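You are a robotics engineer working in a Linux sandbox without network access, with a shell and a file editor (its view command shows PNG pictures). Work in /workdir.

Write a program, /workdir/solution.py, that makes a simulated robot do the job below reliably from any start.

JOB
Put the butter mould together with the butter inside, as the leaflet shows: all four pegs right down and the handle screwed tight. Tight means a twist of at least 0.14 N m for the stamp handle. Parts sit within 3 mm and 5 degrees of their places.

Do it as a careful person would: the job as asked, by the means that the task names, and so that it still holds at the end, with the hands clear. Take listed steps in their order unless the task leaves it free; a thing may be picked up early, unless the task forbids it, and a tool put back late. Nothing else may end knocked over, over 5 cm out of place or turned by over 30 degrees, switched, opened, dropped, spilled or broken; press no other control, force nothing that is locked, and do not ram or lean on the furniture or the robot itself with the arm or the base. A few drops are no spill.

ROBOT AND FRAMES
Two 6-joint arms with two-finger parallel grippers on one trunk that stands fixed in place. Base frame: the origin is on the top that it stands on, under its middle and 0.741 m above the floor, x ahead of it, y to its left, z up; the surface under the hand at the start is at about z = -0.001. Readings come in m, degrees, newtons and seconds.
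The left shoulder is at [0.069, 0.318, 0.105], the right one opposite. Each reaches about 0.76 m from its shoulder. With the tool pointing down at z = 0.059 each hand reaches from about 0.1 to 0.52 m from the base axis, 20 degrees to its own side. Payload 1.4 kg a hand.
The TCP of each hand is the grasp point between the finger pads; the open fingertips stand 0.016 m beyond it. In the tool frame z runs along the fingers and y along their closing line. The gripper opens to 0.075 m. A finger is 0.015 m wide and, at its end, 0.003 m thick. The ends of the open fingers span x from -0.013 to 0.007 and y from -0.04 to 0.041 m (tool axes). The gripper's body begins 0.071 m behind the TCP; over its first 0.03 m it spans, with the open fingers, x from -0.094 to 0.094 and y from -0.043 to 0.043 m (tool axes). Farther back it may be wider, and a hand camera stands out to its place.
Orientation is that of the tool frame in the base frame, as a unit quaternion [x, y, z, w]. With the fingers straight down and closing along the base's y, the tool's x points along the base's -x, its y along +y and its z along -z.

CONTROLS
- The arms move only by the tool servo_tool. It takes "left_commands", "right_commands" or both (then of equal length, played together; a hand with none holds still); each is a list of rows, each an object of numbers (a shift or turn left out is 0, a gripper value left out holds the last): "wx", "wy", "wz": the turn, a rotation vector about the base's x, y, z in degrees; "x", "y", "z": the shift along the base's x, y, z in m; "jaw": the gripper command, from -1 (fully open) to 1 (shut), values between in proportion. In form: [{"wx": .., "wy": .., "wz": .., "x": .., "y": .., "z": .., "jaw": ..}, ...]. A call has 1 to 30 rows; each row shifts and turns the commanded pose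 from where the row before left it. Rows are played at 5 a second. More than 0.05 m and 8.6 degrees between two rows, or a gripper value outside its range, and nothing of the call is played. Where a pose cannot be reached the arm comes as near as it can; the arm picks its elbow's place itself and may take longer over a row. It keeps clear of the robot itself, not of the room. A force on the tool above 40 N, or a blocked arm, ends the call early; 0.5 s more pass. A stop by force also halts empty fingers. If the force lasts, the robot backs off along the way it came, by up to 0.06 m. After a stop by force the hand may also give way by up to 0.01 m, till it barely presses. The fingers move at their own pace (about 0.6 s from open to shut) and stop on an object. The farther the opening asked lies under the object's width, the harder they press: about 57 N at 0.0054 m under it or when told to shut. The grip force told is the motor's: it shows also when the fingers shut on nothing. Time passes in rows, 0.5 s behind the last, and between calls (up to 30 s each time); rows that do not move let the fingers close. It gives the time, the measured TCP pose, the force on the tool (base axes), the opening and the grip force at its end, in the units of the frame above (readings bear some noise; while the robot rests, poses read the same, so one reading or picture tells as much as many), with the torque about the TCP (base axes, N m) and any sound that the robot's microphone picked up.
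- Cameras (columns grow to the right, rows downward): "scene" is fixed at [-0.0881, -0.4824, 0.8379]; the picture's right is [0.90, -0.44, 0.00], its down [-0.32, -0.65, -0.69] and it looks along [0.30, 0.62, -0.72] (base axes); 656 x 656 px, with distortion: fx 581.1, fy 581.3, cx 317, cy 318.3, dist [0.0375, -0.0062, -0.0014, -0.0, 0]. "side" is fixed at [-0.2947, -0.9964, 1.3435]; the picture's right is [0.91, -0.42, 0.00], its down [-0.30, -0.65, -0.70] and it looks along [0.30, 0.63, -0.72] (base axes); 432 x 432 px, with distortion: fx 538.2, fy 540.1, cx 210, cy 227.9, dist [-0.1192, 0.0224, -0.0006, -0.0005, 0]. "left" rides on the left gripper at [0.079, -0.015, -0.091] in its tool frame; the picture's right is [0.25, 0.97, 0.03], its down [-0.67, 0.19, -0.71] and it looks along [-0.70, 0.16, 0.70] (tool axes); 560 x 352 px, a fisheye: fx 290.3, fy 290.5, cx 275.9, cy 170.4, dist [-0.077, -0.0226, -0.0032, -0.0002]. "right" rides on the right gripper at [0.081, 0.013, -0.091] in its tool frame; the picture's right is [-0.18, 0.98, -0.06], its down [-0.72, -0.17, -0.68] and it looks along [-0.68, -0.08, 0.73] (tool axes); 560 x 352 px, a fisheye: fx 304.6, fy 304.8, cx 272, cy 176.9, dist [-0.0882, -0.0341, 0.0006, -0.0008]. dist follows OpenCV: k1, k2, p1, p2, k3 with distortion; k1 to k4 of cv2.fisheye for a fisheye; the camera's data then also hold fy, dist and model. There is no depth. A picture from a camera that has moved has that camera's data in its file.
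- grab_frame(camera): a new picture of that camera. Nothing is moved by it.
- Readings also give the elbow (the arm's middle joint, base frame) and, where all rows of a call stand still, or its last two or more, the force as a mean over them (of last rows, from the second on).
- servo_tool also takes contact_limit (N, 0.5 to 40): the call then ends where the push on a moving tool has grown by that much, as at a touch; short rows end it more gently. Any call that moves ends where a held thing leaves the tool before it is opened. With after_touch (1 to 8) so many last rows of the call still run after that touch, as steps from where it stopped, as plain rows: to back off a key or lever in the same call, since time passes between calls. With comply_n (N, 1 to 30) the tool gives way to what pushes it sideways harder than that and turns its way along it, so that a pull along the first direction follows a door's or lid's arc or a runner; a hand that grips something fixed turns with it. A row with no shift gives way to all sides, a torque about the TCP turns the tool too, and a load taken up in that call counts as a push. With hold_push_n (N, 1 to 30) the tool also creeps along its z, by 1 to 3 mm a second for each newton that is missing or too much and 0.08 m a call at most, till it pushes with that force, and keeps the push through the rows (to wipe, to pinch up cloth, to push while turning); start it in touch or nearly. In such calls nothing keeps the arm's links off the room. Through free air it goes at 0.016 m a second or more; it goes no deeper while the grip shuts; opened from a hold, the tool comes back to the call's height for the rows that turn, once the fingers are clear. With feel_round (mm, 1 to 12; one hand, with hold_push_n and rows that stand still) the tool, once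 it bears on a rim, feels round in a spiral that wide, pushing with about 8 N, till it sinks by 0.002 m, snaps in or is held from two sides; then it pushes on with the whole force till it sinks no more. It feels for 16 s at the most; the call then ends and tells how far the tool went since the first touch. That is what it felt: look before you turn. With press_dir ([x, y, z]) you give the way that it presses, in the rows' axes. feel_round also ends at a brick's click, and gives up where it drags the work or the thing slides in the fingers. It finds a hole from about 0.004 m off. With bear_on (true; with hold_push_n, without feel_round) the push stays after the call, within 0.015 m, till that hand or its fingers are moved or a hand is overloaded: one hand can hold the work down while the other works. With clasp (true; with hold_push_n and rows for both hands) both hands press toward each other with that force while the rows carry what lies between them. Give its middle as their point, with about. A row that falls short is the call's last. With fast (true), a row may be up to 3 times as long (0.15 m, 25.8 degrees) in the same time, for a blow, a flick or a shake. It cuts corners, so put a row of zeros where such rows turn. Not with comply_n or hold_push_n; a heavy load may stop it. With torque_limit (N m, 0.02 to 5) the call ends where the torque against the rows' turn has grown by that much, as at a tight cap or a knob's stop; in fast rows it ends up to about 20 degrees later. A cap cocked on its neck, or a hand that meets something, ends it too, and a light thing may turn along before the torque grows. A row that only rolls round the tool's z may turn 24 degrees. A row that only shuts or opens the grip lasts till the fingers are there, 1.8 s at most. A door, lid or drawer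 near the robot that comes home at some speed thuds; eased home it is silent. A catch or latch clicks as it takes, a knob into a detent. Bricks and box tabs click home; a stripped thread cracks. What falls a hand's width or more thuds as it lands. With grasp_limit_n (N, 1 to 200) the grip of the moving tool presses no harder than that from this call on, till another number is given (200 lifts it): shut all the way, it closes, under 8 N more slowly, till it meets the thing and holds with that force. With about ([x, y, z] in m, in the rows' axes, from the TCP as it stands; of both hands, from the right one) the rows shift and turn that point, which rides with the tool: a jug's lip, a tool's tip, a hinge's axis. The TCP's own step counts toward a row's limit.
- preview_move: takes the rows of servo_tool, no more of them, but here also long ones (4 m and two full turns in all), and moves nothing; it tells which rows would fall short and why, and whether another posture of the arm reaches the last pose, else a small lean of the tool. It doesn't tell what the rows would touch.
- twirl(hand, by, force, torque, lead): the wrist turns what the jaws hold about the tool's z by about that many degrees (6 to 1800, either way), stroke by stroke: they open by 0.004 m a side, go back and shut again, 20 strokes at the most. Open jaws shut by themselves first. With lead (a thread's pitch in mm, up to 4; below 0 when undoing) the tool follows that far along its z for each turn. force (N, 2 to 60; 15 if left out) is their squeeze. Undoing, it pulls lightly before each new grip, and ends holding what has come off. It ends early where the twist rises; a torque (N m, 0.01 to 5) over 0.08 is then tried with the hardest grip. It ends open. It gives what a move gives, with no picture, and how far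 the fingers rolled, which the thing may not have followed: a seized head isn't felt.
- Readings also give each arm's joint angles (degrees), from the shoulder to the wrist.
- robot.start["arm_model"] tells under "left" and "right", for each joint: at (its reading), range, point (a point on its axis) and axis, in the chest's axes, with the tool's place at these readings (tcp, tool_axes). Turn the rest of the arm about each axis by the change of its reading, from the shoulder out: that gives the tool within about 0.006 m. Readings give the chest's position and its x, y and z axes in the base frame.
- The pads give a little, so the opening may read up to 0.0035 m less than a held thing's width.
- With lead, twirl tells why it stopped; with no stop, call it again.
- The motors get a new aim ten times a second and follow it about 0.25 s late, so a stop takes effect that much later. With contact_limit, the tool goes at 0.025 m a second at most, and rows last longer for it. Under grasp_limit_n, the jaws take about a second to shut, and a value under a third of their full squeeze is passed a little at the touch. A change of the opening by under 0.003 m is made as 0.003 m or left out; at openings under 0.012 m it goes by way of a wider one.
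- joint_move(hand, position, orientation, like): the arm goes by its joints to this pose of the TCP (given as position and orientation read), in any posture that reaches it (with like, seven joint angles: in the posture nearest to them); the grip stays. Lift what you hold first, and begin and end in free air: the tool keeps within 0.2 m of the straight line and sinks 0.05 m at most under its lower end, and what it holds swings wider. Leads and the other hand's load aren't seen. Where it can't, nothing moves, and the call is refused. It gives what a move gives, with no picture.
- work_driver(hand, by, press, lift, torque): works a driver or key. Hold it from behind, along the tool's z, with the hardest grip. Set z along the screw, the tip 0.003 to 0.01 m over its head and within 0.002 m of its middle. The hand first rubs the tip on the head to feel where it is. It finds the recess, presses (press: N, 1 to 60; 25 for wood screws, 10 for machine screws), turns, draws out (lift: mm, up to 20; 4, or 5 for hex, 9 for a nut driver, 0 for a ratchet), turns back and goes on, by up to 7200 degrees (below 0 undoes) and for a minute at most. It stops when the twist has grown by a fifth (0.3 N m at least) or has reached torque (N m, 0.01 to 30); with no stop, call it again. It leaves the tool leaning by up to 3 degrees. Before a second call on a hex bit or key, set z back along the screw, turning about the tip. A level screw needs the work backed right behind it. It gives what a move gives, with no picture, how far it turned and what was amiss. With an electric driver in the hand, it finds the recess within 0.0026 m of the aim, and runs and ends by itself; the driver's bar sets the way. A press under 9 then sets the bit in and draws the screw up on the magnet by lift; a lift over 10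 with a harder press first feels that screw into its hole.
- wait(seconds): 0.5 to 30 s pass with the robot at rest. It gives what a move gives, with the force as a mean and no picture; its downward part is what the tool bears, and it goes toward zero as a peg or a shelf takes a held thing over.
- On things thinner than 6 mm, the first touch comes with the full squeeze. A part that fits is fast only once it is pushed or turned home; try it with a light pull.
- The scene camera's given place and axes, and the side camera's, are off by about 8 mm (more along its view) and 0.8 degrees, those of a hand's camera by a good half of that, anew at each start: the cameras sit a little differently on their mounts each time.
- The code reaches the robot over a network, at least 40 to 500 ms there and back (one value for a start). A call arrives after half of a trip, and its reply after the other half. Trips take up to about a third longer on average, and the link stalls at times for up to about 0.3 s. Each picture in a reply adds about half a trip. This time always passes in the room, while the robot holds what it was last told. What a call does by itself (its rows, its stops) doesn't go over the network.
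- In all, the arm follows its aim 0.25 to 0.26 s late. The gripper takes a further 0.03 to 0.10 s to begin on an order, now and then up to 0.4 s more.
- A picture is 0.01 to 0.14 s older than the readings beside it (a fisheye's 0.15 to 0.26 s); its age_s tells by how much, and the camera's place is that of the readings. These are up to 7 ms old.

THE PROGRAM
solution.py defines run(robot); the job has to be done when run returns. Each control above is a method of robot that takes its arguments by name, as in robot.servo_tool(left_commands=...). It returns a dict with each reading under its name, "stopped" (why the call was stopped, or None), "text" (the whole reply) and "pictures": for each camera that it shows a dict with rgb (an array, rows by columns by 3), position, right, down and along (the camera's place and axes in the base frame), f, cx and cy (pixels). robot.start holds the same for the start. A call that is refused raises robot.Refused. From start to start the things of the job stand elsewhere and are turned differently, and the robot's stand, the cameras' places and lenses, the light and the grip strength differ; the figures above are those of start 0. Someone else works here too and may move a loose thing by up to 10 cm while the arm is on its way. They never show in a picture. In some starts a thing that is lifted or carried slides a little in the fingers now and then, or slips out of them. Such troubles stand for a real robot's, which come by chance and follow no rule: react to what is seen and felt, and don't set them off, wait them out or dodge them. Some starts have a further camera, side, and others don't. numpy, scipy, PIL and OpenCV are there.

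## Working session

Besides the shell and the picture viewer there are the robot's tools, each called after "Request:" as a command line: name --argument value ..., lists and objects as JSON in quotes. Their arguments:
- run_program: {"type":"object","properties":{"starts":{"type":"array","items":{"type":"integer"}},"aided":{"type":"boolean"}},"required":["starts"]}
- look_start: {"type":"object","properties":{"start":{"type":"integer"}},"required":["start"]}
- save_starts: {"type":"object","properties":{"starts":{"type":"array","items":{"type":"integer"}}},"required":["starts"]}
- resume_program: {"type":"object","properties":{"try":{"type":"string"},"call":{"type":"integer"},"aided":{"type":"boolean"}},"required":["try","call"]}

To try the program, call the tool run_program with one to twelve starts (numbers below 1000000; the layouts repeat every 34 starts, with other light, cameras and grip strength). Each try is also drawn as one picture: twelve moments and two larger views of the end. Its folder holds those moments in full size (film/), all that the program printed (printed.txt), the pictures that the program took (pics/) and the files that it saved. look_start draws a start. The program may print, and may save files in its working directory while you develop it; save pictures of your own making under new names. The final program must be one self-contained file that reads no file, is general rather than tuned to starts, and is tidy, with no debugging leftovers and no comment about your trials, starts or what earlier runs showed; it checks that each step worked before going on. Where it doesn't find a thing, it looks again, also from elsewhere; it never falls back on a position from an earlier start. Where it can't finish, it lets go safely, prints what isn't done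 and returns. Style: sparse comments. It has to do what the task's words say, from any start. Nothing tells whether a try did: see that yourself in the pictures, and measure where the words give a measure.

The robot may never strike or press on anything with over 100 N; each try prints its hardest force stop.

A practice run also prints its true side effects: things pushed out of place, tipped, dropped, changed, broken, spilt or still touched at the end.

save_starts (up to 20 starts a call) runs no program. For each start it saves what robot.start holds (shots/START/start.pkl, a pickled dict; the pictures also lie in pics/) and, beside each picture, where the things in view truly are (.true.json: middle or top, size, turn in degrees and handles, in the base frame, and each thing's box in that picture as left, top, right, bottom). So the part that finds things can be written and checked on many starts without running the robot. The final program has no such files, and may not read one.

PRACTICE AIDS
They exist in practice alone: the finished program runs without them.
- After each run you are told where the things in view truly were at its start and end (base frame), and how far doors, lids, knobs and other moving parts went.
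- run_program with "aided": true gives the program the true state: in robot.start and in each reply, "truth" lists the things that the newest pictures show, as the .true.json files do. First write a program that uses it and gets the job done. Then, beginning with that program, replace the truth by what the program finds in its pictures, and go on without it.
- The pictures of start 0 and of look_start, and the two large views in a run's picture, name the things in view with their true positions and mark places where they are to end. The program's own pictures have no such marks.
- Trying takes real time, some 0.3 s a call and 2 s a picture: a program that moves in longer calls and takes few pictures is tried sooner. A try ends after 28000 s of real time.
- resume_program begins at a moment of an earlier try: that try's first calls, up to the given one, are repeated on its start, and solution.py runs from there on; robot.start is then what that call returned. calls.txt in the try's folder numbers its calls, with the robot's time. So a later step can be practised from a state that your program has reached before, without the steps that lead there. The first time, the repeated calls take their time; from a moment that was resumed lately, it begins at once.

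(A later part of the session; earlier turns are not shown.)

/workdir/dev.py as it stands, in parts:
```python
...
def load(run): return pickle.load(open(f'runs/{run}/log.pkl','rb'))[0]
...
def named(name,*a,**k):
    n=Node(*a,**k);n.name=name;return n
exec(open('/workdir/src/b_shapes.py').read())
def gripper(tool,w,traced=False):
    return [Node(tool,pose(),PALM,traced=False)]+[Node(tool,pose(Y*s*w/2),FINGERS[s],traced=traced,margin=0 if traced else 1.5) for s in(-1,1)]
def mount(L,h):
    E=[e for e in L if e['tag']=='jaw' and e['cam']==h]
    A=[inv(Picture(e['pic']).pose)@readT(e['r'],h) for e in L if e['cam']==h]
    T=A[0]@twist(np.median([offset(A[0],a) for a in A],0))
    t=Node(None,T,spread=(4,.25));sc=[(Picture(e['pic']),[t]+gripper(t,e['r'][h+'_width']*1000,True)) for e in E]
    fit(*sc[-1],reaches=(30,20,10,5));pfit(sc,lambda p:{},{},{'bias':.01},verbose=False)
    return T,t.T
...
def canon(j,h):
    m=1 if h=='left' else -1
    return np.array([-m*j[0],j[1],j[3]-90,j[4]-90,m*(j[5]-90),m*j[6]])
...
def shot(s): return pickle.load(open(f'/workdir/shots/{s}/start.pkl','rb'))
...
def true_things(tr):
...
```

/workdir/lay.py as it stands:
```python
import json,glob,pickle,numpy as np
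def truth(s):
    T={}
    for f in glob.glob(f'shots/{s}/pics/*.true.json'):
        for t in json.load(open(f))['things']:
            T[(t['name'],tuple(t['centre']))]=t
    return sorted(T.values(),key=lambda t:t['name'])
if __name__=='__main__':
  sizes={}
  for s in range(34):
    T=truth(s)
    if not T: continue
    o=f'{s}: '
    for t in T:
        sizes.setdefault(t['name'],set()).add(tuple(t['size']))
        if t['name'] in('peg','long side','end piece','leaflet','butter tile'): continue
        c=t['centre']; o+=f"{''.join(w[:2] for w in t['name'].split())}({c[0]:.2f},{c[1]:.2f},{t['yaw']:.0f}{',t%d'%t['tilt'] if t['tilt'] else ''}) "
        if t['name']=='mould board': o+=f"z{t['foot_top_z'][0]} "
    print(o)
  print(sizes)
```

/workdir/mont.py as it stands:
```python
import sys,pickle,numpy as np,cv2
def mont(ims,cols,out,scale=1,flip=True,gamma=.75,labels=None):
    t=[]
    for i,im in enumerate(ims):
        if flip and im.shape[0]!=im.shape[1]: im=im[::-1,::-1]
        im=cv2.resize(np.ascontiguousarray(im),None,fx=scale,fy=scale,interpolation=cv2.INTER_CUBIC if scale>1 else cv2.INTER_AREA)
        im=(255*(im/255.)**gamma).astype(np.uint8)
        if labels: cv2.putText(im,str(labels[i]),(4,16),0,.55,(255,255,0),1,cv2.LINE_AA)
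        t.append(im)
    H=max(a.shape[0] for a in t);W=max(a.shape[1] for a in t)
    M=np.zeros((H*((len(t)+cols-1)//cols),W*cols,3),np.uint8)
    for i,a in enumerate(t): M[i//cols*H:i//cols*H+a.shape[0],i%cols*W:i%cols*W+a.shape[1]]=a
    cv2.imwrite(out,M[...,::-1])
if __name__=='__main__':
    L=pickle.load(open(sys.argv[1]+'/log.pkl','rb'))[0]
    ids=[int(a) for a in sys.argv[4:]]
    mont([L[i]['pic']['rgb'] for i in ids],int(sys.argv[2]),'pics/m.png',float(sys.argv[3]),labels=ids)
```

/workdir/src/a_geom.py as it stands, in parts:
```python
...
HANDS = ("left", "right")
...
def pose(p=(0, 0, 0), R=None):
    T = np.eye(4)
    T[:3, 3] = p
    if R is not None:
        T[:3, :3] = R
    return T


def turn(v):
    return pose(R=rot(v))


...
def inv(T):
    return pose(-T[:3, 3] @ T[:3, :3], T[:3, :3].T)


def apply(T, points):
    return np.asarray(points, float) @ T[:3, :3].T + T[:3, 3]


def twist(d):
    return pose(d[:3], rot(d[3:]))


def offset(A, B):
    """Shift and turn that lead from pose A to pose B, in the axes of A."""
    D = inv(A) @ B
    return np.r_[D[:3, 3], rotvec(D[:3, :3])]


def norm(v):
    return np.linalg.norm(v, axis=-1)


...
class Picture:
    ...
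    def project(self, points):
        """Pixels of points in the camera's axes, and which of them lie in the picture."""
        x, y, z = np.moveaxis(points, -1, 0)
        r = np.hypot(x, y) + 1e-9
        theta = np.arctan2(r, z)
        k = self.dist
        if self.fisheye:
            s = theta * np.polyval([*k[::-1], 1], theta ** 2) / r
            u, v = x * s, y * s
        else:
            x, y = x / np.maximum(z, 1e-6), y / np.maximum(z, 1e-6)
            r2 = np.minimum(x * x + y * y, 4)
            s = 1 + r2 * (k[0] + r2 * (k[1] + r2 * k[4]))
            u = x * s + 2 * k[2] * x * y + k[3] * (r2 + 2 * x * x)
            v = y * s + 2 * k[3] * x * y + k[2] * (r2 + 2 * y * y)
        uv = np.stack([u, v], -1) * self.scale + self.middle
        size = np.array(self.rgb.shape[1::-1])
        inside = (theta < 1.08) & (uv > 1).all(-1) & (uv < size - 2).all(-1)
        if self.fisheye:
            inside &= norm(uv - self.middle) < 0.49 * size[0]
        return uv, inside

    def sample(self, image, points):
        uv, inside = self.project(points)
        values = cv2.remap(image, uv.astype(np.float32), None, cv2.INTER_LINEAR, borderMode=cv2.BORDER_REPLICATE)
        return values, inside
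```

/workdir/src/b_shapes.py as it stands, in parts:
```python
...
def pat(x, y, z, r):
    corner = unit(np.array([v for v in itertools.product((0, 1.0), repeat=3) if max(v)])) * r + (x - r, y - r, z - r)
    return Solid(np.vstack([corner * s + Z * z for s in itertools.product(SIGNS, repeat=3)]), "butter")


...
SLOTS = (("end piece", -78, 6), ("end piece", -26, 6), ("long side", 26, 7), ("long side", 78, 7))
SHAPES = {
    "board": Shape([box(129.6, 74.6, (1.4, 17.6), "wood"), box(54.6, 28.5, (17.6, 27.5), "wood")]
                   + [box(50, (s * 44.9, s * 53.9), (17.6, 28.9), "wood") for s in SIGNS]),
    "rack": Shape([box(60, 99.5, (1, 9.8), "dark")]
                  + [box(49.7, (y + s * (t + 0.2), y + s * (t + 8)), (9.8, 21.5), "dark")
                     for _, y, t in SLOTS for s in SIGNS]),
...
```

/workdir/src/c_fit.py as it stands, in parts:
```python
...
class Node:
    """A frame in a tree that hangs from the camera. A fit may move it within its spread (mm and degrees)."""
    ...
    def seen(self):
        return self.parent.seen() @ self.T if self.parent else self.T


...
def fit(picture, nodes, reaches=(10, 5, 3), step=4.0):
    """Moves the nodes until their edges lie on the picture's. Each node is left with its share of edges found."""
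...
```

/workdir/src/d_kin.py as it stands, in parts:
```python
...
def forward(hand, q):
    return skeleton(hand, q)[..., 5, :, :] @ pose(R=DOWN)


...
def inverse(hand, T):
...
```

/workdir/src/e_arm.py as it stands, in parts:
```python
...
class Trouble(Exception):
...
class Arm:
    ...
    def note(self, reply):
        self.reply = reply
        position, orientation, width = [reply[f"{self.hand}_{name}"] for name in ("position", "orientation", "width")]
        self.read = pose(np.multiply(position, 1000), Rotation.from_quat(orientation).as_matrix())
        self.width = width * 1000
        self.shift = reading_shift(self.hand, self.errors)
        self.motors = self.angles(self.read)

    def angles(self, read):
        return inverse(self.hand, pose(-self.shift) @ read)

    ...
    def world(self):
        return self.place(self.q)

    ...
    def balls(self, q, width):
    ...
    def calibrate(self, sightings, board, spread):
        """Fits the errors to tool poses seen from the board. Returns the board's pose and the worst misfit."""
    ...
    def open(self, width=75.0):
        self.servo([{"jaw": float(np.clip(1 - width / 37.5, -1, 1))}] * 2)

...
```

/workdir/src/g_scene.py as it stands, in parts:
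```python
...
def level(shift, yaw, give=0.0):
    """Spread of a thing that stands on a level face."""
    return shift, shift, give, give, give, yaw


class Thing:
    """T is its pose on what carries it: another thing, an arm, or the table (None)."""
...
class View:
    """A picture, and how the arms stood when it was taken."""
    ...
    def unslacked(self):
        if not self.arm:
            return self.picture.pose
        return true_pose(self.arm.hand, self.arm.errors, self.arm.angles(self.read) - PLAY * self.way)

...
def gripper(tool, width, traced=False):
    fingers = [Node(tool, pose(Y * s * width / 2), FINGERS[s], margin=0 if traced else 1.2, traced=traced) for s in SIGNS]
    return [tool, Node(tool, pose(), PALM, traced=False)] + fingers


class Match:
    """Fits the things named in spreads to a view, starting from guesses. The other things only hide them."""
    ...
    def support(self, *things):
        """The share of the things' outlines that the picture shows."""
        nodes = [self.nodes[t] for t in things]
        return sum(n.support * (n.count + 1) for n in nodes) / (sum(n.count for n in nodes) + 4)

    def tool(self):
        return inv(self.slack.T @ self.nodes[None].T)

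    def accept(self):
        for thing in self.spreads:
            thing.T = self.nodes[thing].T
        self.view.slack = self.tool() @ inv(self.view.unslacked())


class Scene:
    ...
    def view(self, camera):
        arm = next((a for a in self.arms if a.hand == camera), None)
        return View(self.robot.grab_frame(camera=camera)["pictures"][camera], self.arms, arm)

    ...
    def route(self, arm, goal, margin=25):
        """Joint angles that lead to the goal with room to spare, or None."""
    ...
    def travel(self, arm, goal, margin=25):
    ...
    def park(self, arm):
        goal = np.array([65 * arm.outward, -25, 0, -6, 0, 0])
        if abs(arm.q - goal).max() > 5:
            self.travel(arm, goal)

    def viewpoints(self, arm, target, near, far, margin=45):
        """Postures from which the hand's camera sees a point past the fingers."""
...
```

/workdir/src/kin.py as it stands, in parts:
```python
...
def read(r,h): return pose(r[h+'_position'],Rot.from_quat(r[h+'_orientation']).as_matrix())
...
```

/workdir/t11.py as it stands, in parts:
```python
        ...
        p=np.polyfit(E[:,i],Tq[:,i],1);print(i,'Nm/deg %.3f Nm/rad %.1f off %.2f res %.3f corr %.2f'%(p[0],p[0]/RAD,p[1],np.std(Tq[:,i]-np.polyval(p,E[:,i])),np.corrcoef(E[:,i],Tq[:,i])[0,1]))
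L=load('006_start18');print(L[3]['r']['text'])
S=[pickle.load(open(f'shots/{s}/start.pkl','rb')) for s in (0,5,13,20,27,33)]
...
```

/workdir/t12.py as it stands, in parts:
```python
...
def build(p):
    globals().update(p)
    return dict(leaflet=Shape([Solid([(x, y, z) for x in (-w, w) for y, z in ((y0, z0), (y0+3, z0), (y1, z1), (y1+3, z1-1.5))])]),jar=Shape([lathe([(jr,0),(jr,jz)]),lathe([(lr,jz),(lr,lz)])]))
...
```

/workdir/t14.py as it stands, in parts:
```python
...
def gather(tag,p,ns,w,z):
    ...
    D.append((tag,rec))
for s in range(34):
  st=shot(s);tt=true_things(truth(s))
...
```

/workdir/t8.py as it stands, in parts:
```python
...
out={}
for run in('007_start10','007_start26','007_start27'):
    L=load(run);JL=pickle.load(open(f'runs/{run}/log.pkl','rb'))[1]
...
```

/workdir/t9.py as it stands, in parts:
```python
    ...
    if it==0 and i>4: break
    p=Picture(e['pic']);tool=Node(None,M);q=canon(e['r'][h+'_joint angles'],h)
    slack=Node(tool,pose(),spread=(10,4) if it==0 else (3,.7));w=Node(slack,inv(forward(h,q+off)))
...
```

```bash
cd /workdir && sed -i 's/"butter")$/"wood")/; s/"wood"/"pale"/g' src/b_shapes.py && sed -i 's/^def gripper(tool,w,traced=False):/BOARD=SHAPES["board"]\ndef gripper0(tool,w,traced=False):/; s/\[t\]+gripper(t/[t]+gripper0(t/' dev.py && cat > t14b.py <<'EOF'
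exec(open('t14.py').read().replace("for s in range(34)","for s in map(int,os.listdir('shots'))"))
for run in('007_start10','007_start26','007_start27','006_start18'):
    L=load(run)
    for h in HANDS:
        if not [e for e in L if e['tag']=='jaw' and e['cam']==h]: continue
        E=[e for e in L if e['cam']==h and e['tag']!='jaw' and e['truth']]
        M0,M=mount(L,h);off=np.zeros(6)
        for it in range(2):
          O=[]
          for e in E[4:10] if it==0 and '007' in run else E[:5] if it==0 else E[:16]:
            p=Picture(e['pic']);tool=Node(None,M);q=canon(e['r'][h+'_joint angles'],h)
            slack=Node(tool,pose(),spread=(10,4) if it==0 else (4,1));w=Node(slack,inv(forward(h,q+off)))
            ns=[tool,slack,w]+gripper0(tool,75)+[named(n,w,T,SHAPES[n]) for n,T,t in true_things(e['truth']) if it or n=='board']
            if len(ns)==6: continue
            fit(p,ns,(50,35,25,12,6,3)[2*it:]);O.append(inverse(h,inv(inv(M)@w.seen()))-q)
            if it: gather((run,h),p,ns,w,-5)
          if O: off=np.median(O,0)
pickle.dump(D,open('col.pkl','wb'))
EOF
python3 t14b.py; cat > t15b.py <<'EOF'
from dev import *
D=pickle.load(open('col.pkl','rb'))
def ft(v):
    l=np.log(v+12);return np.c_[l[:,0]-l[:,1],l[:,1]-l[:,2],l[:,1]]
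for tag,r in D[-60::4]: print(tag,np.median(ft(r['table']),0),np.median(ft(r['board']),0) if len(r.get('board',[])) else '')
G={'table':['table'],'pale':['board','peg holder','long side','handle','butter'],'red':['end piece','stamp'],'dark':['peg','rack'],'white':['tile','jar']}
T=np.array([np.median(ft(r['table']),0) for _,r in D]);t0=T.mean(0);print(t0,T.std(0))
for g,ks in G.items():
    F=[];TT=[]
    for (tag,r),t in zip(D,T):
        for k in ks:
            if len(r.get(k,[]))>10: f=ft(r[k]);f=f[::max(1,len(f)//20)];F.append(f);TT.append(np.tile(t-t0,(len(f),1)))
    F=np.vstack(F);TT=np.vstack(TT);keep=np.ones(len(F),bool)
    for it in range(4):
        b=np.array([np.polyfit(TT[keep,i],F[keep,i],1)[0] for i in range(3)]);R=F-b*TT;m=R[keep].mean(0);C=np.cov(R[keep].T);keep=np.einsum('ni,ij,nj->n',R-m,np.linalg.inv(C),R-m)<12
    s=np.sqrt(np.diag(C));print(g,'b',b,'m',m,'s',s,'corr',(C/s/s[:,None])[[0,0,1],[1,2,2]],keep.mean())
EOF
python3 t15b.py
```

```text
('007_start26', 'right') [-0.3   0.18  4.75] [0.01 0.28 5.24]
('007_start26', 'right') [-0.31  0.18  4.58] [0.01 0.28 5.11]
('007_start26', 'right') [-0.31  0.18  4.66] [0.01 0.28 5.18]
('007_start27', 'left') [-0.16  0.08  4.44] 
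('007_start27', 'left') [-0.13  0.08  4.76] [0.1  0.21 5.09]
('007_start27', 'left') [-0.14  0.07  4.7 ] [0.09 0.2  5.02]
('007_start27', 'left') [-0.16  0.08  4.59] [0.11 0.23 5.1 ]
('007_start27', 'right') [-0.28  0.16  4.54] [-0.03  0.33  4.95]
('007_start27', 'right') [-0.28  0.15  4.81] [-0.04  0.28  5.15]
('007_start27', 'right') [-0.29  0.14  4.87] [-0.04  0.28  5.24]
('007_start27', 'right') [-0.29  0.14  4.88] [-0.04  0.27  5.28]
('006_start18', 'left') [-0.28  0.2   4.82] [0.12 0.26 5.06]
('006_start18', 'left') [-0.3   0.19  4.73] [0.16 0.3  4.96]
('006_start18', 'left') [-0.31  0.22  4.52] 
('006_start18', 'left') [-0.35  0.18  4.52] [0.13 0.26 5.06]
[-0.26  0.18  4.74] [0.07 0.06 0.18]
table b [1. 1. 1.] m [-0.26  0.18  4.74] s [0.04 0.02 0.17] corr [ 0.2   0.52 -0.15] 0.8578657865786579
pale b [0.44 0.5  0.57] m [0.05 0.32 5.  ] s [0.06 0.1  0.33] corr [ 0.13 -0.29 -0.46] 0.9383403907584875
red b [0.23 0.67 0.68] m [0.34 0.41 4.2 ] s [0.1  0.12 0.47] corr [ 0.25 -0.44 -0.11] 0.927861837077793
dark b [0.29 0.42 0.44] m [0.13 0.27 3.45] s [0.11 0.14 0.52] corr [0.44 0.02 0.32] 0.9816440542697525
white b [0.45 0.36 0.38] m [-0.03  0.03  5.43] s [0.04 0.04 0.11] corr [-0.2   0.14 -0.36] 0.8579055441478439
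```

```bash
cd /workdir && sed -i 's/np.polyval(\[\*k\[::-1\], 1\], theta \*\* 2)/np.polyval([*k[::-1], 1], np.minimum(theta, 1.15) ** 2)/' src/a_geom.py && cat > src/h_search.py <<'EOF'


# ---------------------------------------------------------------- finding things by colour and outline

# Mean and spread of (log red/green, log green/blue, log green), and how far each follows the table's tint.
PAINTS = {
    "table": ((-0.26, 0.18, 4.65), (0.06, 0.05, 0.4), 1.0),
    "pale": ((0.05, 0.31, 5.0), (0.07, 0.11, 0.4), 0.5),
    "red": ((0.34, 0.41, 4.2), (0.11, 0.14, 0.5), 0.4),
    "dark": ((0.15, 0.25, 3.45), (0.1, 0.14, 0.5), 0.4),
    "white": ((-0.02, 0.06, 5.35), (0.05, 0.06, 0.25), 0.4),
    "black": ((-0.05, -0.02, 3.9), (0.07, 0.09, 0.6), 0.4),
}


def paint_shares(view):
    """For each pixel, how likely each paint is."""
    if view.paints is None:
        red, green, blue = np.log(view.picture.smooth + 12).transpose(2, 0, 1)
        tint = np.dstack([red - green, green - blue, green])
        grid = np.mgrid[0:720:12, -700:700:12, 0:1].reshape(3, 1, -1).T
        samples, inside = view.picture.sample(tint, apply(inv(view.eye()), grid))
        samples = samples[inside & (samples[..., 0] < -0.1) & (samples[..., 1] > -0.02) & (samples[..., 2] > 3.9)]
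        cast = np.median(samples, 0) - PAINTS["table"][0] if len(samples) > 20 else np.zeros(3)
        odds = np.dstack([(1 + norm((tint - mean - follows * cast) / spread) ** 2 / 8) ** -5.5 / np.prod(spread)
                          for mean, spread, follows in PAINTS.values()])
        view.paints = (odds / odds.sum(-1, keepdims=True)).astype(np.float16)
    return view.paints


def fill(image, corners, value):
    cv2.fillConvexPoly(image, cv2.convexHull((corners * 8).clip(-3e4, 3e4).astype(np.int32)), value, shift=3)


def unexplained(view, things, paints):
    """The shares of some paints, less what these things and the arms account for."""
    picture, back = view.picture, inv(view.eye())
    masks = np.ones((len(paints),) + picture.rgb.shape[:2], np.uint8)
    for thing in things:
        for solid in thing.shape.solids:
            points = np.vstack([solid.points, solid.points[solid.ends].mean(1)])
            pixels, inside = picture.project(apply(back @ thing.world(), points))
            for mask, paint in zip(masks[1:], paints[1:]):
                if inside.any() and (paint == solid.paint or thing.kind == "leaflet"):
                    fill(mask, pixels, 0)
    for arm, q, width in view.postures:
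        if arm is not view.arm:
            centres, radii = arm.balls(q[None], width)
            for centre, radius in zip(apply(back, centres[0]), radii):
                pixel, inside = picture.project(centre)
                for mask in masks[1:] if inside else ():
                    cv2.circle(mask, pixel.astype(int).tolist(), int(picture.f * radius / norm(centre)), 0, -1)
    masks = cv2.erode(np.dstack(masks), np.ones((5, 5), np.uint8))
    return paint_shares(view)[..., [list(PAINTS).index(p) for p in paints]].astype(np.float32) * masks


def proposals(view, family, others, spots, yaws, tile=150):
    """Slides the painted silhouette of a family over tiles of the table. Gives (score, move), the best first."""
    solids = [(apply(t.world(), s.points), s.paint) for t in family for s in t.shape.solids]
    points = np.vstack([p for p, _ in solids])
    middle = (points.min(0) + points.max(0)) / 2
    radius = norm(points - middle).max()
    paints = ["table"] + sorted({paint for _, paint in solids})
    shares, eye, pitch = unexplained(view, others, paints), view.eye(), max(radius / 24, 2.5)
    centres = np.array([p.mean(0) for p, _ in solids])
    found = []
    for spot in np.c_[spots, np.full(len(spots), middle[2])]:
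        above = eye[:3, 3] - spot
        if above[2] < max(0.3 * norm(above), points[:, 2].max() - middle[2] + 25):
            continue
        half = int(min(radius * norm(above) / above[2], 1.6 * radius) / pitch) + 4
        span = np.arange(-half - int(tile / 2 / pitch) - 1, half + int(tile / 2 / pitch) + 2) * pitch
        plane = np.dstack([*np.meshgrid(span, span), np.zeros((len(span),) * 2)]) + spot
        patch, inside = view.picture.sample(shares, apply(inv(eye), plane))
        patch *= inside[..., None]
        if (patch[half:-half, half:-half, 1:].sum(-1) > 0.5).sum() < 12:
            continue
        for yaw in yaws:
            turned = turn(Z * yaw) @ pose(-middle)
            label = np.zeros((2 * half + 1,) * 2, np.uint8)
            for i in np.argsort(-norm(apply(turned, centres) - above) + 2 * centres[:, 2]):
                p = apply(turned, solids[i][0])
                shadow = above[:2] + (p - above)[:, :2] * above[2] / (above[2] - p[:, 2:])
                fill(label, shadow / pitch + half, paints.index(solids[i][1]))
            body = label > 0
            rim = (cv2.dilate(label, np.ones((7, 7), np.uint8)) > 0) & ~body
            template = np.dstack([0.2 * rim / (rim.sum() + 1) - body / body.sum()]
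                                 + [((label == k) * 0.7 + body * 0.3) / body.sum() - rim / (rim.sum() + 1)
                                    for k in range(1, len(paints))])
            _, score, _, (u, v) = cv2.minMaxLoc(cv2.matchTemplate(patch, template.astype(np.float32), cv2.TM_CCORR))
            found.append((score, pose(spot + (span[u + half], span[v + half], 0)) @ turned))
    return sorted(found, key=lambda item: -item[0])
EOF
cat >> dev.py <<'EOF'
for f in ('e_arm','g_scene','h_search'): exec(open(f'/workdir/src/{f}.py').read())
class Fake:
    def __init__(s,start): s.start=start
EOF
cat > t18.py <<'EOF'
from dev import *
import time
SPOTS=np.array([(x,y) for x in range(50,810,150) for y in range(-750,760,150)])
for s in map(int,sys.argv[1:]):
    st=shot(s);sc=Scene(Fake(st));views=[View(st['pictures'][c],sc.arms) for c in('scene','side')];tt=true_things(truth(s));o=f'{s}: '
    for kind,yaws in (('leaflet',range(0,360,12)),('board',range(0,180,10)),('rack',range(0,360,10)),('peg holder',range(0,180,10)),('jar',[0]),('butter',range(0,180,12)),('stamp',range(0,180,12)),('tile',range(0,180,12)),('handle',range(0,360,20))):
        t=Thing(kind,pose(Z*14)@turn(Y*85) if kind=='handle' else pose());fam=[t]
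        if kind=='rack': fam+=[Thing(k,pose((0,y,10)),t) for k,y,_ in SLOTS]
        if kind=='peg holder': fam+=[Thing('peg',pose((x,0,6)),t) for x in(-69,-23,23,69)]
        t0=time.time();R=[]
        for v in views:
            for score,mv in proposals(v,fam,sc.things,SPOTS,yaws)[:3]:
                m=Match(v,sc.things+fam,{**dict.fromkeys(fam),t:level(15,8)},(5,.5),(8,5,3),{t:mv@t.T});R.append((score+m.support(*fam),score,m))
        if not R: continue
        q,score,m=max(R,key=lambda r:r[0]);t.T=m.nodes[t].T
        if q>1.1: sc.things+=fam
        d=[norm((apply(T,t.shape.centre)-t.centre())[:2]) for n,T,_ in tt if n==kind]
        o+=f"{kind[:4]} {score:.2f}+{q-score:.2f} {'%.0f'%d[0] if d else '?'}{'!!' if d and d[0]>45 and q>1.1 else ''} | "
    print(o,flush=True)
EOF
time python3 t18.py $(seq 0 16) & python3 t18.py $(seq 17 33) > /tmp/o2; wait; cat /tmp/o2
```

```text
0: leaf 0.36+0.73 10 | boar 0.93+0.87 13 | rack 0.91+0.90 13 | peg  0.71+0.96 10 | jar 0.66+0.90 ? | butt 0.85+0.93 15 | stam 0.90+0.89 22 | tile 0.82+0.70 19 | hand 0.88+0.78 35 | 
1: leaf 0.42+0.96 7 | boar 0.45+0.91 11 | rack 0.67+0.90 11 | peg  0.65+0.91 15 | jar 0.15+0.60 ? | butt 0.88+0.88 6 | stam 0.69+0.90 9 | tile 0.81+0.86 4 | hand 0.60+0.88 16 | 
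2: leaf 0.44+0.81 16 | boar 0.62+0.78 10 | rack 0.73+0.87 17 | peg  0.72+0.93 14 | jar 0.54+0.93 ? | butt 0.78+0.89 10 | stam 0.90+0.82 9 | tile 0.26+0.87 311!! | hand 0.86+0.85 14 | 
3: leaf 0.43+0.96 44 | boar 1.03+0.85 14 | rack 0.73+0.82 14 | peg  0.79+0.92 17 | jar 0.25+0.47 ? | butt 1.00+0.90 21 | stam 0.63+0.92 21 | tile 0.57+0.86 15 | hand 0.86+0.76 16 | 
4: leaf 0.54+0.96 ? | boar 0.79+0.92 3 | rack 0.76+0.88 3 | peg  0.82+0.97 4 | jar 0.28+0.88 ? | butt 0.95+0.89 3 | stam 0.92+0.88 2 | tile 0.97+0.93 8 | hand 0.89+0.79 3 | 
5: leaf 0.75+0.97 31 | boar 0.56+0.68 13 | rack 0.64+0.76 11 | peg  0.77+0.95 13 | jar 0.25+0.44 ? | butt 0.98+0.89 4 | stam 0.81+0.71 5 | tile 1.04+0.91 7 | hand 0.98+0.62 13 | 
6: leaf 0.44+0.96 ? | boar 0.82+0.91 ? | rack 0.66+0.90 ? | peg  0.69+0.85 ? | jar 0.57+0.95 ? | butt 1.01+0.94 ? | stam 0.67+0.85 ? | tile 0.99+0.88 ? | hand 0.88+0.79 ? | 
7: leaf 0.45+0.96 ? | boar 0.93+0.81 7 | rack 0.82+0.82 3 | peg  0.62+0.93 13 | jar 0.74+0.90 ? | butt 0.94+0.86 16 | stam 0.83+0.85 11 | tile 0.87+0.88 13 | hand 0.90+0.73 6 | 
8: leaf 0.85+0.81 8 | boar 0.52+0.92 14 | rack 0.63+0.78 31 | peg  0.63+0.91 14 | jar 0.30+0.87 ? | butt 0.94+0.90 16 | stam 0.59+0.90 20 | tile 0.91+0.82 36 | hand 0.75+0.70 11 | 
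9: leaf 0.50+0.43 ? | boar 0.80+0.75 5 | rack 0.74+0.86 6 | peg  0.73+0.91 1 | jar 0.30+0.88 ? | butt 0.36+0.61 6 | stam 0.74+0.65 5 | tile 0.85+0.83 6 | hand 0.63+0.68 92!! | 
10: leaf 0.50+0.38 677 | boar 0.67+0.91 9 | rack 0.74+0.83 4 | peg  0.82+0.95 2 | jar 0.39+0.34 ? | butt 0.67+0.85 17 | stam 0.69+0.85 11 | tile 0.71+0.91 6 | hand 0.89+0.70 5 | 
11: leaf 0.68+0.94 ? | boar 0.90+0.88 11 | rack 0.81+0.75 6 | peg  0.74+0.88 4 | jar 0.60+0.93 ? | butt 0.46+0.83 6 | stam 0.81+0.88 5 | tile 0.97+0.90 8 | hand 0.83+0.74 6 | 
12: leaf 0.50+0.90 10 | boar 0.70+0.92 8 | rack 0.75+0.92 4 | peg  0.68+0.94 ? | jar 0.32+0.49 ? | butt 0.85+0.87 18 | stam 0.86+0.89 7 | tile 0.70+0.79 23 | hand 0.74+0.76 19 | 
13: leaf 0.40+0.96 10 | boar 0.44+0.79 16 | rack 0.81+0.88 20 | peg  0.63+0.89 9 | jar 0.13+0.62 ? | butt 0.77+0.90 18 | stam 0.84+0.84 6 | tile 0.61+0.79 285!! | hand 0.82+0.69 16 | 
14: leaf 0.62+0.81 ? | boar 0.63+0.81 8 | rack 0.64+0.77 12 | peg  0.68+0.95 ? | jar 0.45+0.94 16 | butt 0.77+0.89 11 | stam 0.93+0.87 11 | tile 0.88+0.90 7 | hand 0.41+0.71 6 | 
15: leaf 0.46+0.51 41 | boar 0.80+0.79 8 | rack 0.67+0.86 10 | peg  0.69+0.87 13 | jar 0.18+0.38 ? | butt 0.92+0.91 11 | stam 0.70+0.83 17 | tile 0.45+0.79 16 | hand 0.69+0.81 11 | 
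16: leaf 0.51+0.96 6 | boar 0.68+0.78 1 | rack 0.76+0.91 16 | peg  0.70+0.88 18 | jar 0.10+0.66 ? | butt 0.82+0.92 16 | stam 0.85+0.75 15 | tile 0.50+0.38 580 | hand 0.77+0.81 17 | 
17: leaf 0.33+0.66 78 | boar 0.77+0.81 20 | rack 0.42+0.92 3 | peg  0.61+0.96 6 | jar 0.13+0.57 ? | butt 0.79+0.85 17 | stam 0.81+0.88 7 | tile 0.58+0.86 11 | hand 0.83+0.60 29 | 
18: leaf 0.41+0.87 22 | boar 0.89+0.84 4 | rack 0.84+0.87 2 | peg  0.83+0.94 4 | jar 0.34+0.89 ? | butt 0.90+0.87 4 | stam 0.91+0.90 7 | tile 0.71+0.92 4 | hand 0.85+0.73 15 | 
19: leaf 0.56+0.51 1034 | boar 0.99+0.90 9 | rack 0.80+0.90 0 | peg  0.56+0.95 25 | jar 0.10+0.67 ? | butt 0.69+0.86 10 | stam 0.96+0.92 7 | tile 0.58+0.47 712 | hand 0.93+0.70 19 | 
20: leaf 0.53+0.93 25 | boar 0.91+0.84 3 | rack 0.75+0.90 6 | peg  0.79+0.95 2 | jar 0.45+0.93 ? | butt 0.95+0.87 7 | stam 0.95+0.89 7 | tile 1.03+0.86 9 | hand 0.75+0.75 7 | 
21: leaf 0.36+0.87 6 | boar 0.72+0.87 12 | rack 0.33+0.48 15 | peg  0.69+0.93 10 | jar 0.12+0.49 ? | butt 0.80+0.63 8 | stam 0.86+0.83 11 | tile 0.93+0.84 13 | hand 0.56+0.64 164!! | 
22: leaf 0.55+0.46 1078 | boar 0.86+0.88 8 | rack 0.81+0.87 14 | peg  0.51+0.71 10 | jar 0.34+0.86 ? | butt 0.91+0.92 6 | stam 0.86+0.87 20 | tile 0.50+0.57 528 | hand 0.62+0.53 43 | 
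23: leaf 0.58+0.95 22 | boar 0.90+0.90 17 | rack 0.73+0.76 3 | peg  0.64+0.96 19 | jar 0.24+0.44 ? | butt 0.92+0.92 21 | stam 0.89+0.81 27 | tile 1.07+0.94 25 | hand 0.89+0.81 27 | 
24: leaf 0.54+0.97 13 | boar 0.81+0.96 19 | rack 0.76+0.82 21 | peg  0.90+0.94 10 | jar 0.30+0.82 ? | butt 0.71+0.88 10 | stam 0.81+0.85 9 | tile 0.95+0.90 12 | hand 0.95+0.79 10 | 
25: leaf 0.51+0.96 20 | boar 0.52+0.87 5 | rack 0.85+0.92 5 | peg  0.70+0.93 11 | jar 0.20+0.90 ? | butt 0.94+0.93 11 | stam 0.84+0.84 23 | tile 0.59+0.85 225!! | hand 0.94+0.75 6 | 
26: leaf 0.55+0.79 47!! | boar 0.83+0.64 4 | rack 0.83+0.78 4 | peg  0.74+0.89 14 | jar 0.28+0.39 ? | butt 0.61+0.83 13 | stam 0.96+0.77 12 | tile 0.72+0.84 5 | hand 0.87+0.60 3 | 
27: leaf 0.27+0.86 ? | boar 0.98+0.82 15 | rack 0.87+0.81 15 | peg  0.70+0.93 27 | jar 0.22+0.47 786 | butt 0.90+0.90 15 | stam 0.84+0.90 27 | tile 0.99+0.89 15 | hand 0.83+0.74 14 | 
28: leaf 0.63+0.44 ? | boar 0.82+0.86 25 | rack 0.67+0.92 23 | peg  0.73+0.95 25 | jar 0.48+0.94 ? | butt 0.95+0.91 20 | stam 0.88+0.87 18 | tile 1.02+0.89 16 | hand 0.82+0.72 16 | 
29: leaf 0.48+0.95 11 | boar 0.57+0.78 24 | rack 0.70+0.92 ? | peg  0.77+0.89 ? | jar 0.49+0.92 ? | butt 0.84+0.90 10 | stam 0.95+0.86 8 | tile 1.00+0.87 28 | hand 0.76+0.67 27 | 
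30: leaf 0.46+0.43 ? | boar 0.68+0.87 24 | rack 0.84+0.83 26 | peg  0.79+0.95 15 | jar 0.24+0.40 971 | butt 0.64+0.91 14 | stam 0.88+0.85 24 | tile 1.01+0.90 ? | hand 0.88+0.72 25 | 
31: leaf 0.34+0.55 ? | boar 1.00+0.91 6 | rack 0.67+0.87 6 | peg  0.47+0.81 13 | jar 0.18+0.44 ? | butt 0.90+0.93 13 | stam 0.81+0.82 19 | tile 0.63+0.59 19 | hand 0.99+0.83 11 | 
32: leaf 0.63+0.36 917 | boar 0.94+0.90 3 | rack 0.86+0.91 8 | peg  0.75+0.94 12 | jar 0.26+0.52 ? | butt 0.83+0.82 5 | stam 0.79+0.90 10 | tile 0.55+0.68 14 | hand 0.90+0.76 11 | 
33: leaf 0.60+0.96 11 | boar 0.65+0.86 6 | rack 0.80+0.86 6 | peg  0.61+0.88 7 | jar 0.30+0.43 ? | butt 0.71+0.87 5 | stam 0.76+0.87 1 | tile 0.89+0.81 12 | hand 0.81+0.79 12 | 
real	4m19.273s
user	4m16.565s
sys	0m0.502s
```

```bash
cd /workdir && python3 - <<'EOF'
from dev import *
L=load('007_start27')
ids=[i for i,e in enumerate(L) if e['tag'] in('survey','jaw')]
print([(i,L[i]['tag'],L[i]['cam'],L[i]['r'][L[i]['cam']+'_width']) for i in ids])
mont([L[i]['pic']['rgb'] for i in ids[:12]],4,'pics/m.png',.8,labels=ids)
EOF
```

```text
[(1, 'survey', 'left', 0.075), (2, 'survey', 'left', 0.075), (3, 'survey', 'left', 0.075), (4, 'survey', 'left', 0.075), (5, 'jaw', 'left', 0.049), (6, 'jaw', 'left', 0.023), (7, 'jaw', 'left', 0.0061), (8, 'jaw', 'left', 0.075), (31, 'survey', 'right', 0.075), (32, 'survey', 'right', 0.075), (33, 'survey', 'right', 0.075), (34, 'survey', 'right', 0.075), (35, 'jaw', 'right', 0.049), (36, 'jaw', 'right', 0.023), (37, 'jaw', 'right', 0.0061), (38, 'jaw', 'right', 0.075)]
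```

View /workdir/pics/m.png

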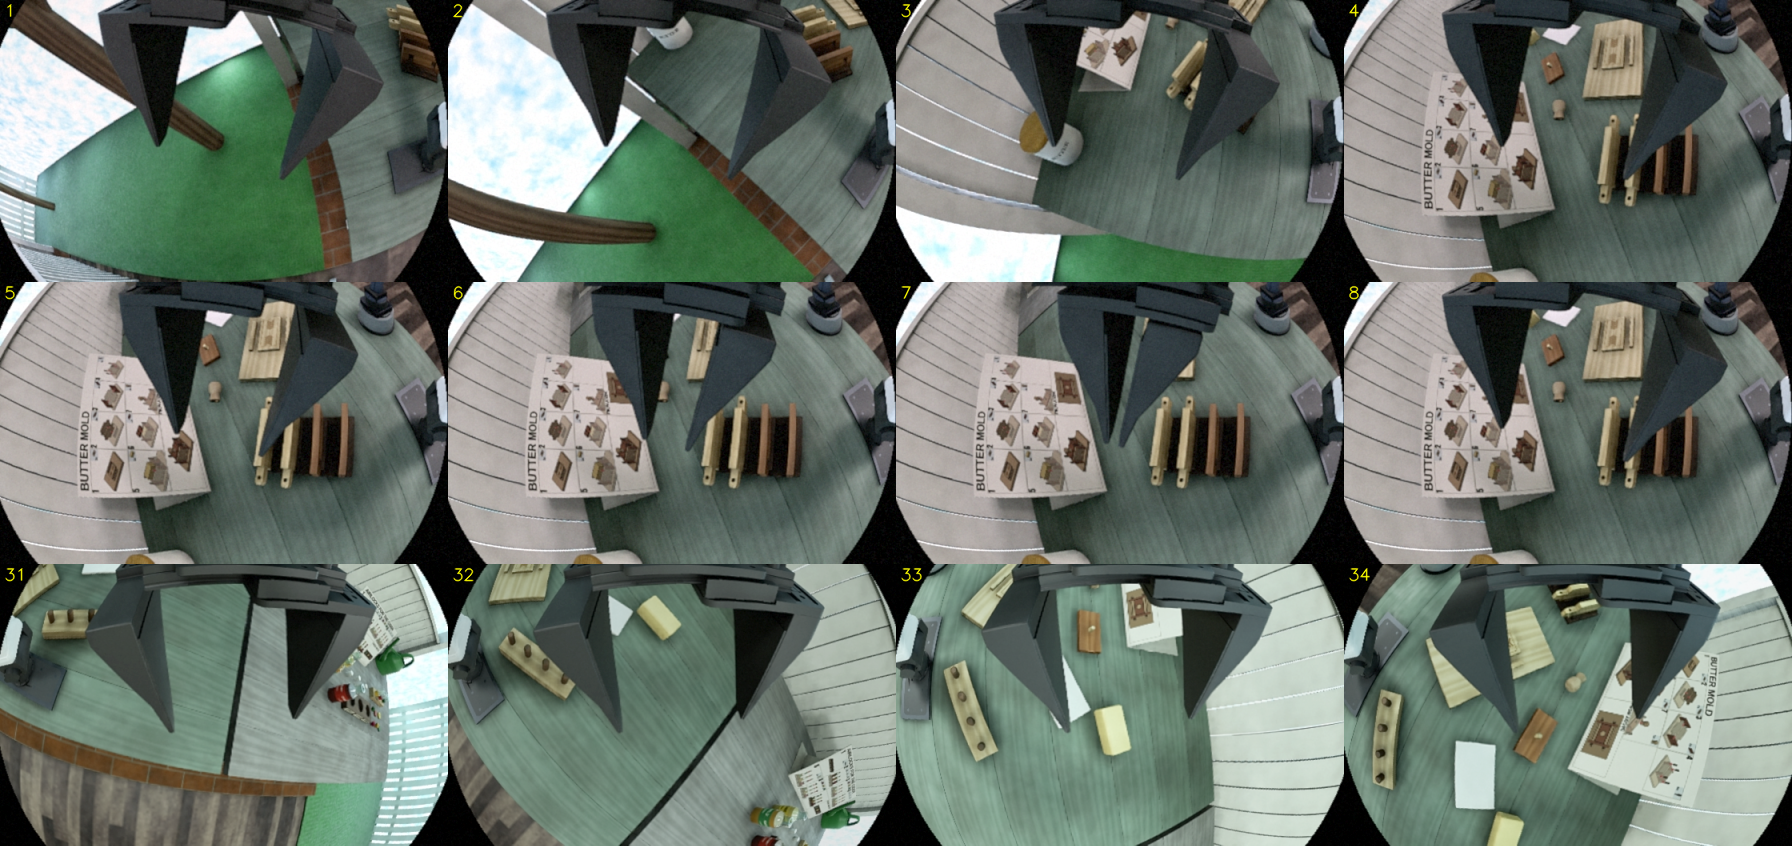

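```bash
cd /workdir && cat > src/i_survey.py <<'EOF'


# ---------------------------------------------------------------- looking round

TABLE = np.array([(x, y) for x in range(50, 810, 150) for y in range(-750, 760, 150)])
YAWS = {"leaflet": range(0, 360, 12), "board": range(0, 180, 10), "rack": range(0, 360, 10), "jar": [0],
        "peg holder": range(0, 180, 10), "handle": range(0, 360, 20), "peg": range(0, 360, 15)}
FIXED, RAW, TUNED = (5, 0.5), (8, 3), (1.5, 0.4)  # how far off a camera's pose may be


def assemblage(kind):
    """A thing as it rests on the table, with what it holds."""
    root = Thing(kind, pose(Z * 14) @ turn(Y * 85) if kind == "handle" else pose())
    if kind == "rack":
        return [root] + [Thing(plate, pose((0, y, 10)), root) for plate, y, _ in SLOTS]
    if kind == "peg holder":
        return [root] + [Thing("peg", pose((x, 0, 6)), root) for x in (-69, -23, 23, 69)]
    return [root]


class Lookout(Scene):
    def __init__(self, robot):
        super().__init__(robot)
        self.tuned = []
        self.board = None

    def doubt(self, view):
        return FIXED if not view.arm else TUNED if view.arm in self.tuned else RAW

    def sweep(self):
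        """Pictures of the whole table, from high above it and from the fixed cameras."""
        views = []
        for arm in self.arms:
            if arm.held:
                continue
            self.park(arm)
            for swing, width in ((-65, 75), (-25, 8), (15, 75), (55, 30)):
                arm.open(width)
                self.travel(arm, np.array([swing * arm.outward, -10, -15, -6, 30 * arm.outward, -90 * arm.outward]))
                views.append(self.view(arm.hand))
            arm.open()
            self.park(arm)
        return views + [self.view(camera) for camera in self.robot.start["pictures"] if camera not in HANDS]

    def fit_mount(self, arm, views):
        """Corrects the hand camera's place by where it sees the fingers."""
        def tools(mount, reaches):
            for view in views:
                nodes = gripper(Node(None, inv(mount), spread=(4, 0.2)), view.width, traced=True)
                fit(view.picture, nodes, reaches)
                yield nodes[2].support + nodes[3].support, nodes[0]

        best = max(tools(arm.mount, (30, 20, 10, 5, 3)), key=lambda item: item[0])[1].T
        shifts = [offset(best, tool.T) for _, tool in tools(inv(best), (5, 3, 3))]
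        arm.mount = inv(best @ twist(np.median(shifts, 0)))

    def find(self, views, family, spots=TABLE, tile=150, yaws=None, least=1.15):
        """Moves the family to where the views show it. Tells whether they do."""
        root, others = family[0], [t for t in self.things if t not in family]
        yaws = yaws or YAWS.get(root.kind, range(0, 180, 12))
        leads = []
        for view in views:
            leads += [(score, move, view) for score, move in proposals(view, family, others, spots, yaws, tile)[:3]]
        spreads = {**dict.fromkeys(family), root: None}
        best = None
        for score, move, view in sorted(leads, key=lambda lead: -lead[0])[:12]:
            spreads[root] = level(15, 8, 0.01, move @ root.T)
            match = Match(view, others + family, spreads, self.doubt(view), (14, 8, 5, 3), {root: move @ root.T})
            if score + match.support(*family) > least:
                least, best = score + match.support(*family), match
        if best:
            best.accept()
        log("find", root.kind, "%.2f" % least, root.centre(), best and best.view.arm and best.view.arm.hand)  #DEV
        return best

    def discover(self, views, kinds):
        for kind in kinds:
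            family = assemblage(kind)
            if not any(t.kind == kind for t in self.things) and self.find(views, family):
                self.things += family

    def tune(self, arm):
        """Learns the arm's errors from views of the board."""
        board, family = self.board, self.family(self.board)
        self.make_way(arm)
        arm.open()
        postures = self.viewpoints(arm, board.centre(), 260, 420, 70)
        if len(postures) < 30:
            postures = self.viewpoints(arm, board.centre(), 300, 650, 60)
        sightings, used = [], []
        for _ in range(min(20, len(postures))):
            apart = norm((postures[:, None] - (used or [np.median(postures, 0)])) / (1, 1, 1, 1, 1, 2.5)).min(1)
            used.append(postures[apart.argmax() if used else apart.argmin()])
            path = self.route(arm, used[-1], 60)
            if path is None or not arm.follow(path):
                continue
            view = self.view(arm.hand)
            reaches = (40, 25, 12, 6, 3, 3)[min(len(sightings), 2):]
            match = Match(view, self.things, dict.fromkeys(family), (12, 4), reaches)
            if match.support(*family) < 0.65:
                before = board.centre()
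                if not self.find([view], family, self.around(board), yaws=range(-20, 21, 5)):
                    continue
                if sightings and norm(board.centre() - before) > 15:
                    sightings = []
                match = Match(view, self.things, dict.fromkeys(family), (12, 4), (6, 3))
            scatter = match.slack.scatter + np.diag([0.4] * 3 + [0.15] * 3) ** 2
            sightings.append((view.read, view.way, inv(board.T) @ match.tool(), np.linalg.inv(np.linalg.cholesky(scatter))))
            placed, misfit = arm.calibrate(sightings, board.T, 25)
            log("tune", arm.hand, len(sightings), "sup %.2f misfit %.1f" % (match.support(*family), misfit), placed[:3, 3], arm.errors[0])  #DEV
            if misfit > 6:
                sightings = sightings[-1:]
                placed, _ = arm.calibrate(sightings, board.T, 25)
            board.T = placed
            if len(sightings) == 8:
                self.tuned.append(arm)
                return
        raise Trouble(f"the {arm.hand} hand does not see the board well enough")

    def make_way(self, arm):
        self.park(self.arms[arm is self.arms[0]])

    @staticmethod
    def around(thing):
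        return thing.centre()[:2] + np.array(list(itertools.product((-65, 65), repeat=2)))

    def survey(self):
        for arm in self.arms:
            arm.follow([[arm.q[0], -25, 0, -6, 0, arm.q[5]]])
        views = self.sweep()
        for arm in self.arms:
            self.fit_mount(arm, [view for view in views if view.arm is arm])
        self.discover(views, ("board", "leaflet"))
        self.board = next((t for t in self.things if t.kind == "board"), None)
        if not self.board:
            raise Trouble("the board is not to be seen")
        for arm in sorted(self.arms, key=lambda a: -norm(FOOT[a.hand] - self.board.centre())):
            if norm(FOOT[arm.hand] - self.board.centre()) < 800:
                self.tune(arm)
        self.things = [self.board]
        self.discover(views, ("leaflet", "rack", "peg holder", "butter", "stamp", "jar", "tile", "handle"))
        self.views = views
EOF
cat > src/z_dev.py <<'EOF'


# ================================================================ development only
import pickle, time, traceback
np.set_printoptions(precision=1, suppress=True, linewidth=200)
D = type("D", (), dict(pics=[], matches=[], calls=0, clock=0, truth=None, moves=[], out=None, states={}, scene=None))


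def log(*a):
    D.out = D.out or open("dev.txt", "w")
    print(f"[{D.calls} {D.clock:.0f}s p{len(D.pics) - 1} m{len(D.matches) - 1}]", *a, file=D.out, flush=True)


class Spy:
    def __init__(s, robot):
        s.r, s.start, s.Refused = robot, robot.start, robot.Refused

    def __getattr__(s, name):
        def f(**k):
            r = getattr(s.r, name)(**k)
            D.calls += 1
            D.clock = r.get("clock", D.clock)
            if name == "grab_frame":
                D.truth = r.get("truth")
                d = dict(r["pictures"][k["camera"]], truth=D.truth, camera=k["camera"])
                r["pictures"][k["camera"]]["index"] = len(D.pics)
                D.pics.append(dict(d, rgb=cv2.imencode(".jpg", np.asarray(d["rgb"]), [1, 97, cv2.IMWRITE_JPEG_SAMPLING_FACTOR, cv2.IMWRITE_JPEG_SAMPLING_FACTOR_444])[1]))
            else:
                odd = [l for l in r["text"].splitlines() if not l.startswith(("clock", "left_", "right_", "chest", "left joints", "right joints"))]
                if odd or r.get("stopped"):
                    log("SAYS", name, odd, r.get("stopped"))
            return r
        return f


_view, _match, _follow, _step = View.__init__, Match.__init__, Arm.follow, Arm.step


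def view_init(s, data, arms, arm=None):
    _view(s, data, arms, arm)
    s.index = data.get("index")
    if s.index is not None:
        D.pics[s.index]["arms"] = [(a.read, a.way, a.width, a.q) for a in arms]


def match_init(s, view, things, spreads, doubt, reaches, guesses=None):
    things = list(things)
    _match(s, view, things, spreads, doubt, reaches, guesses)
    D.matches.append(dict(pic=view.index, mount=view.mount(), tool=view.slack @ view.unslacked(), width=getattr(view, "width", None), doubt=doubt, reaches=reaches, slack=s.slack.T,
                          things=[(t.kind, things.index(t.parent) if t.parent in things else -1 if t.parent is None else -2, s.nodes[t].prior, s.nodes[t].T, t in spreads, spreads.get(t), s.nodes[t].support, s.nodes[t].count) for t in things]))


def follow(s, path, *a, **k):
    q = s.q
    ok = _follow(s, path, *a, **k)
    D.moves.append(("follow", s.hand, D.calls, q, np.array(path), s.q, s.angles(s.command), s.reply[s.hand + "_force"], a, k))
    return ok


def step(s, change, *a, **k):
    q = s.q
    ok = _step(s, change, *a, **k)
    D.moves.append(("step", s.hand, D.calls, q, change, s.q, s.angles(s.command), s.reply[s.hand + "_force"], a, k))
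    return ok


View.__init__, Match.__init__, Arm.follow, Arm.step = view_init, match_init, follow, step


def checkpoint(job, tag):
    idx = lambda p: -1 if p is None else job.things.index(p) if isinstance(p, Thing) else p.hand
    D.states[D.calls] = dict(arms=[{k: getattr(a, k) for k in ("errors", "slack", "way", "doubt", "load", "mount", "command")} for a in job.arms],
                             tuned=[a.hand for a in job.tuned], things=[(t.kind, t.T, idx(t.parent), {k: v for k, v in vars(t).items() if k not in ("kind", "T", "parent", "shape")}) for t in job.things])
    log("CHECKPOINT", tag)


def restore(job, S):
    for a, d in zip(job.arms, S["arms"]):
        vars(a).update(d)
        a.note(a.reply)
    job.tuned = [a for a in job.arms if a.hand in S["tuned"]]
    job.things = [Thing(k, T) for k, T, *_ in S["things"]]
    for t, (_, _, p, more) in zip(job.things, S["things"]):
        vars(t).update(more)
        t.parent = None if p == -1 else job.arms[HANDS.index(p)] if p in HANDS else job.things[p]
        if p in HANDS:
            t.parent.held = t
    job.board = next(t for t in job.things if t.kind == "board")


_run = run


def run(robot):
    t0 = time.process_time()
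    try:
        robot = Spy(robot)
        if RESUME:
            D.calls, S = pickle.loads(RESUME)
            Job.survey = lambda job: restore(job, S)
        (experiment or _run)(robot)
    except Exception:
        log(traceback.format_exc())
        print("CRASH", traceback.format_exc()[-300:])
    finally:
        log("END cpu %.0f" % (time.process_time() - t0))
        pickle.dump(dict(pics=D.pics, matches=D.matches, moves=D.moves, states=D.states), open("log.pkl", "wb"))


RESUME = experiment = None
EOF
cat > build.py <<'EOF'
"""build.py [final] | [resume RUN CALL] [exp FILE]"""
import sys,glob,pickle
a=sys.argv[1:]
parts=sorted(f for f in glob.glob('/workdir/src/?_*.py'))
if 'final' in a:
    s=''.join(open(f).read() for f in parts if 'z_dev' not in f)
    s=''.join(l for l in s.splitlines(True) if '#DEV' not in l)
else:
    s=''.join(open(f).read() for f in parts)
    if 'resume' in a:
        run,call=a[a.index('resume')+1],int(a[a.index('resume')+2])
        s+=f"RESUME = {pickle.dumps((call,pickle.load(open(f'/workdir/runs/{run}/log.pkl','rb'))['states'][call]))!r}\n"
    if 'exp' in a: s+=open(a[a.index('exp')+1]).read()
compile(s,'solution.py','exec')
open('/workdir/solution.py','w').write(s);print(len(s.splitlines()),'lines')
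EOF
```

```text
(no output)
```

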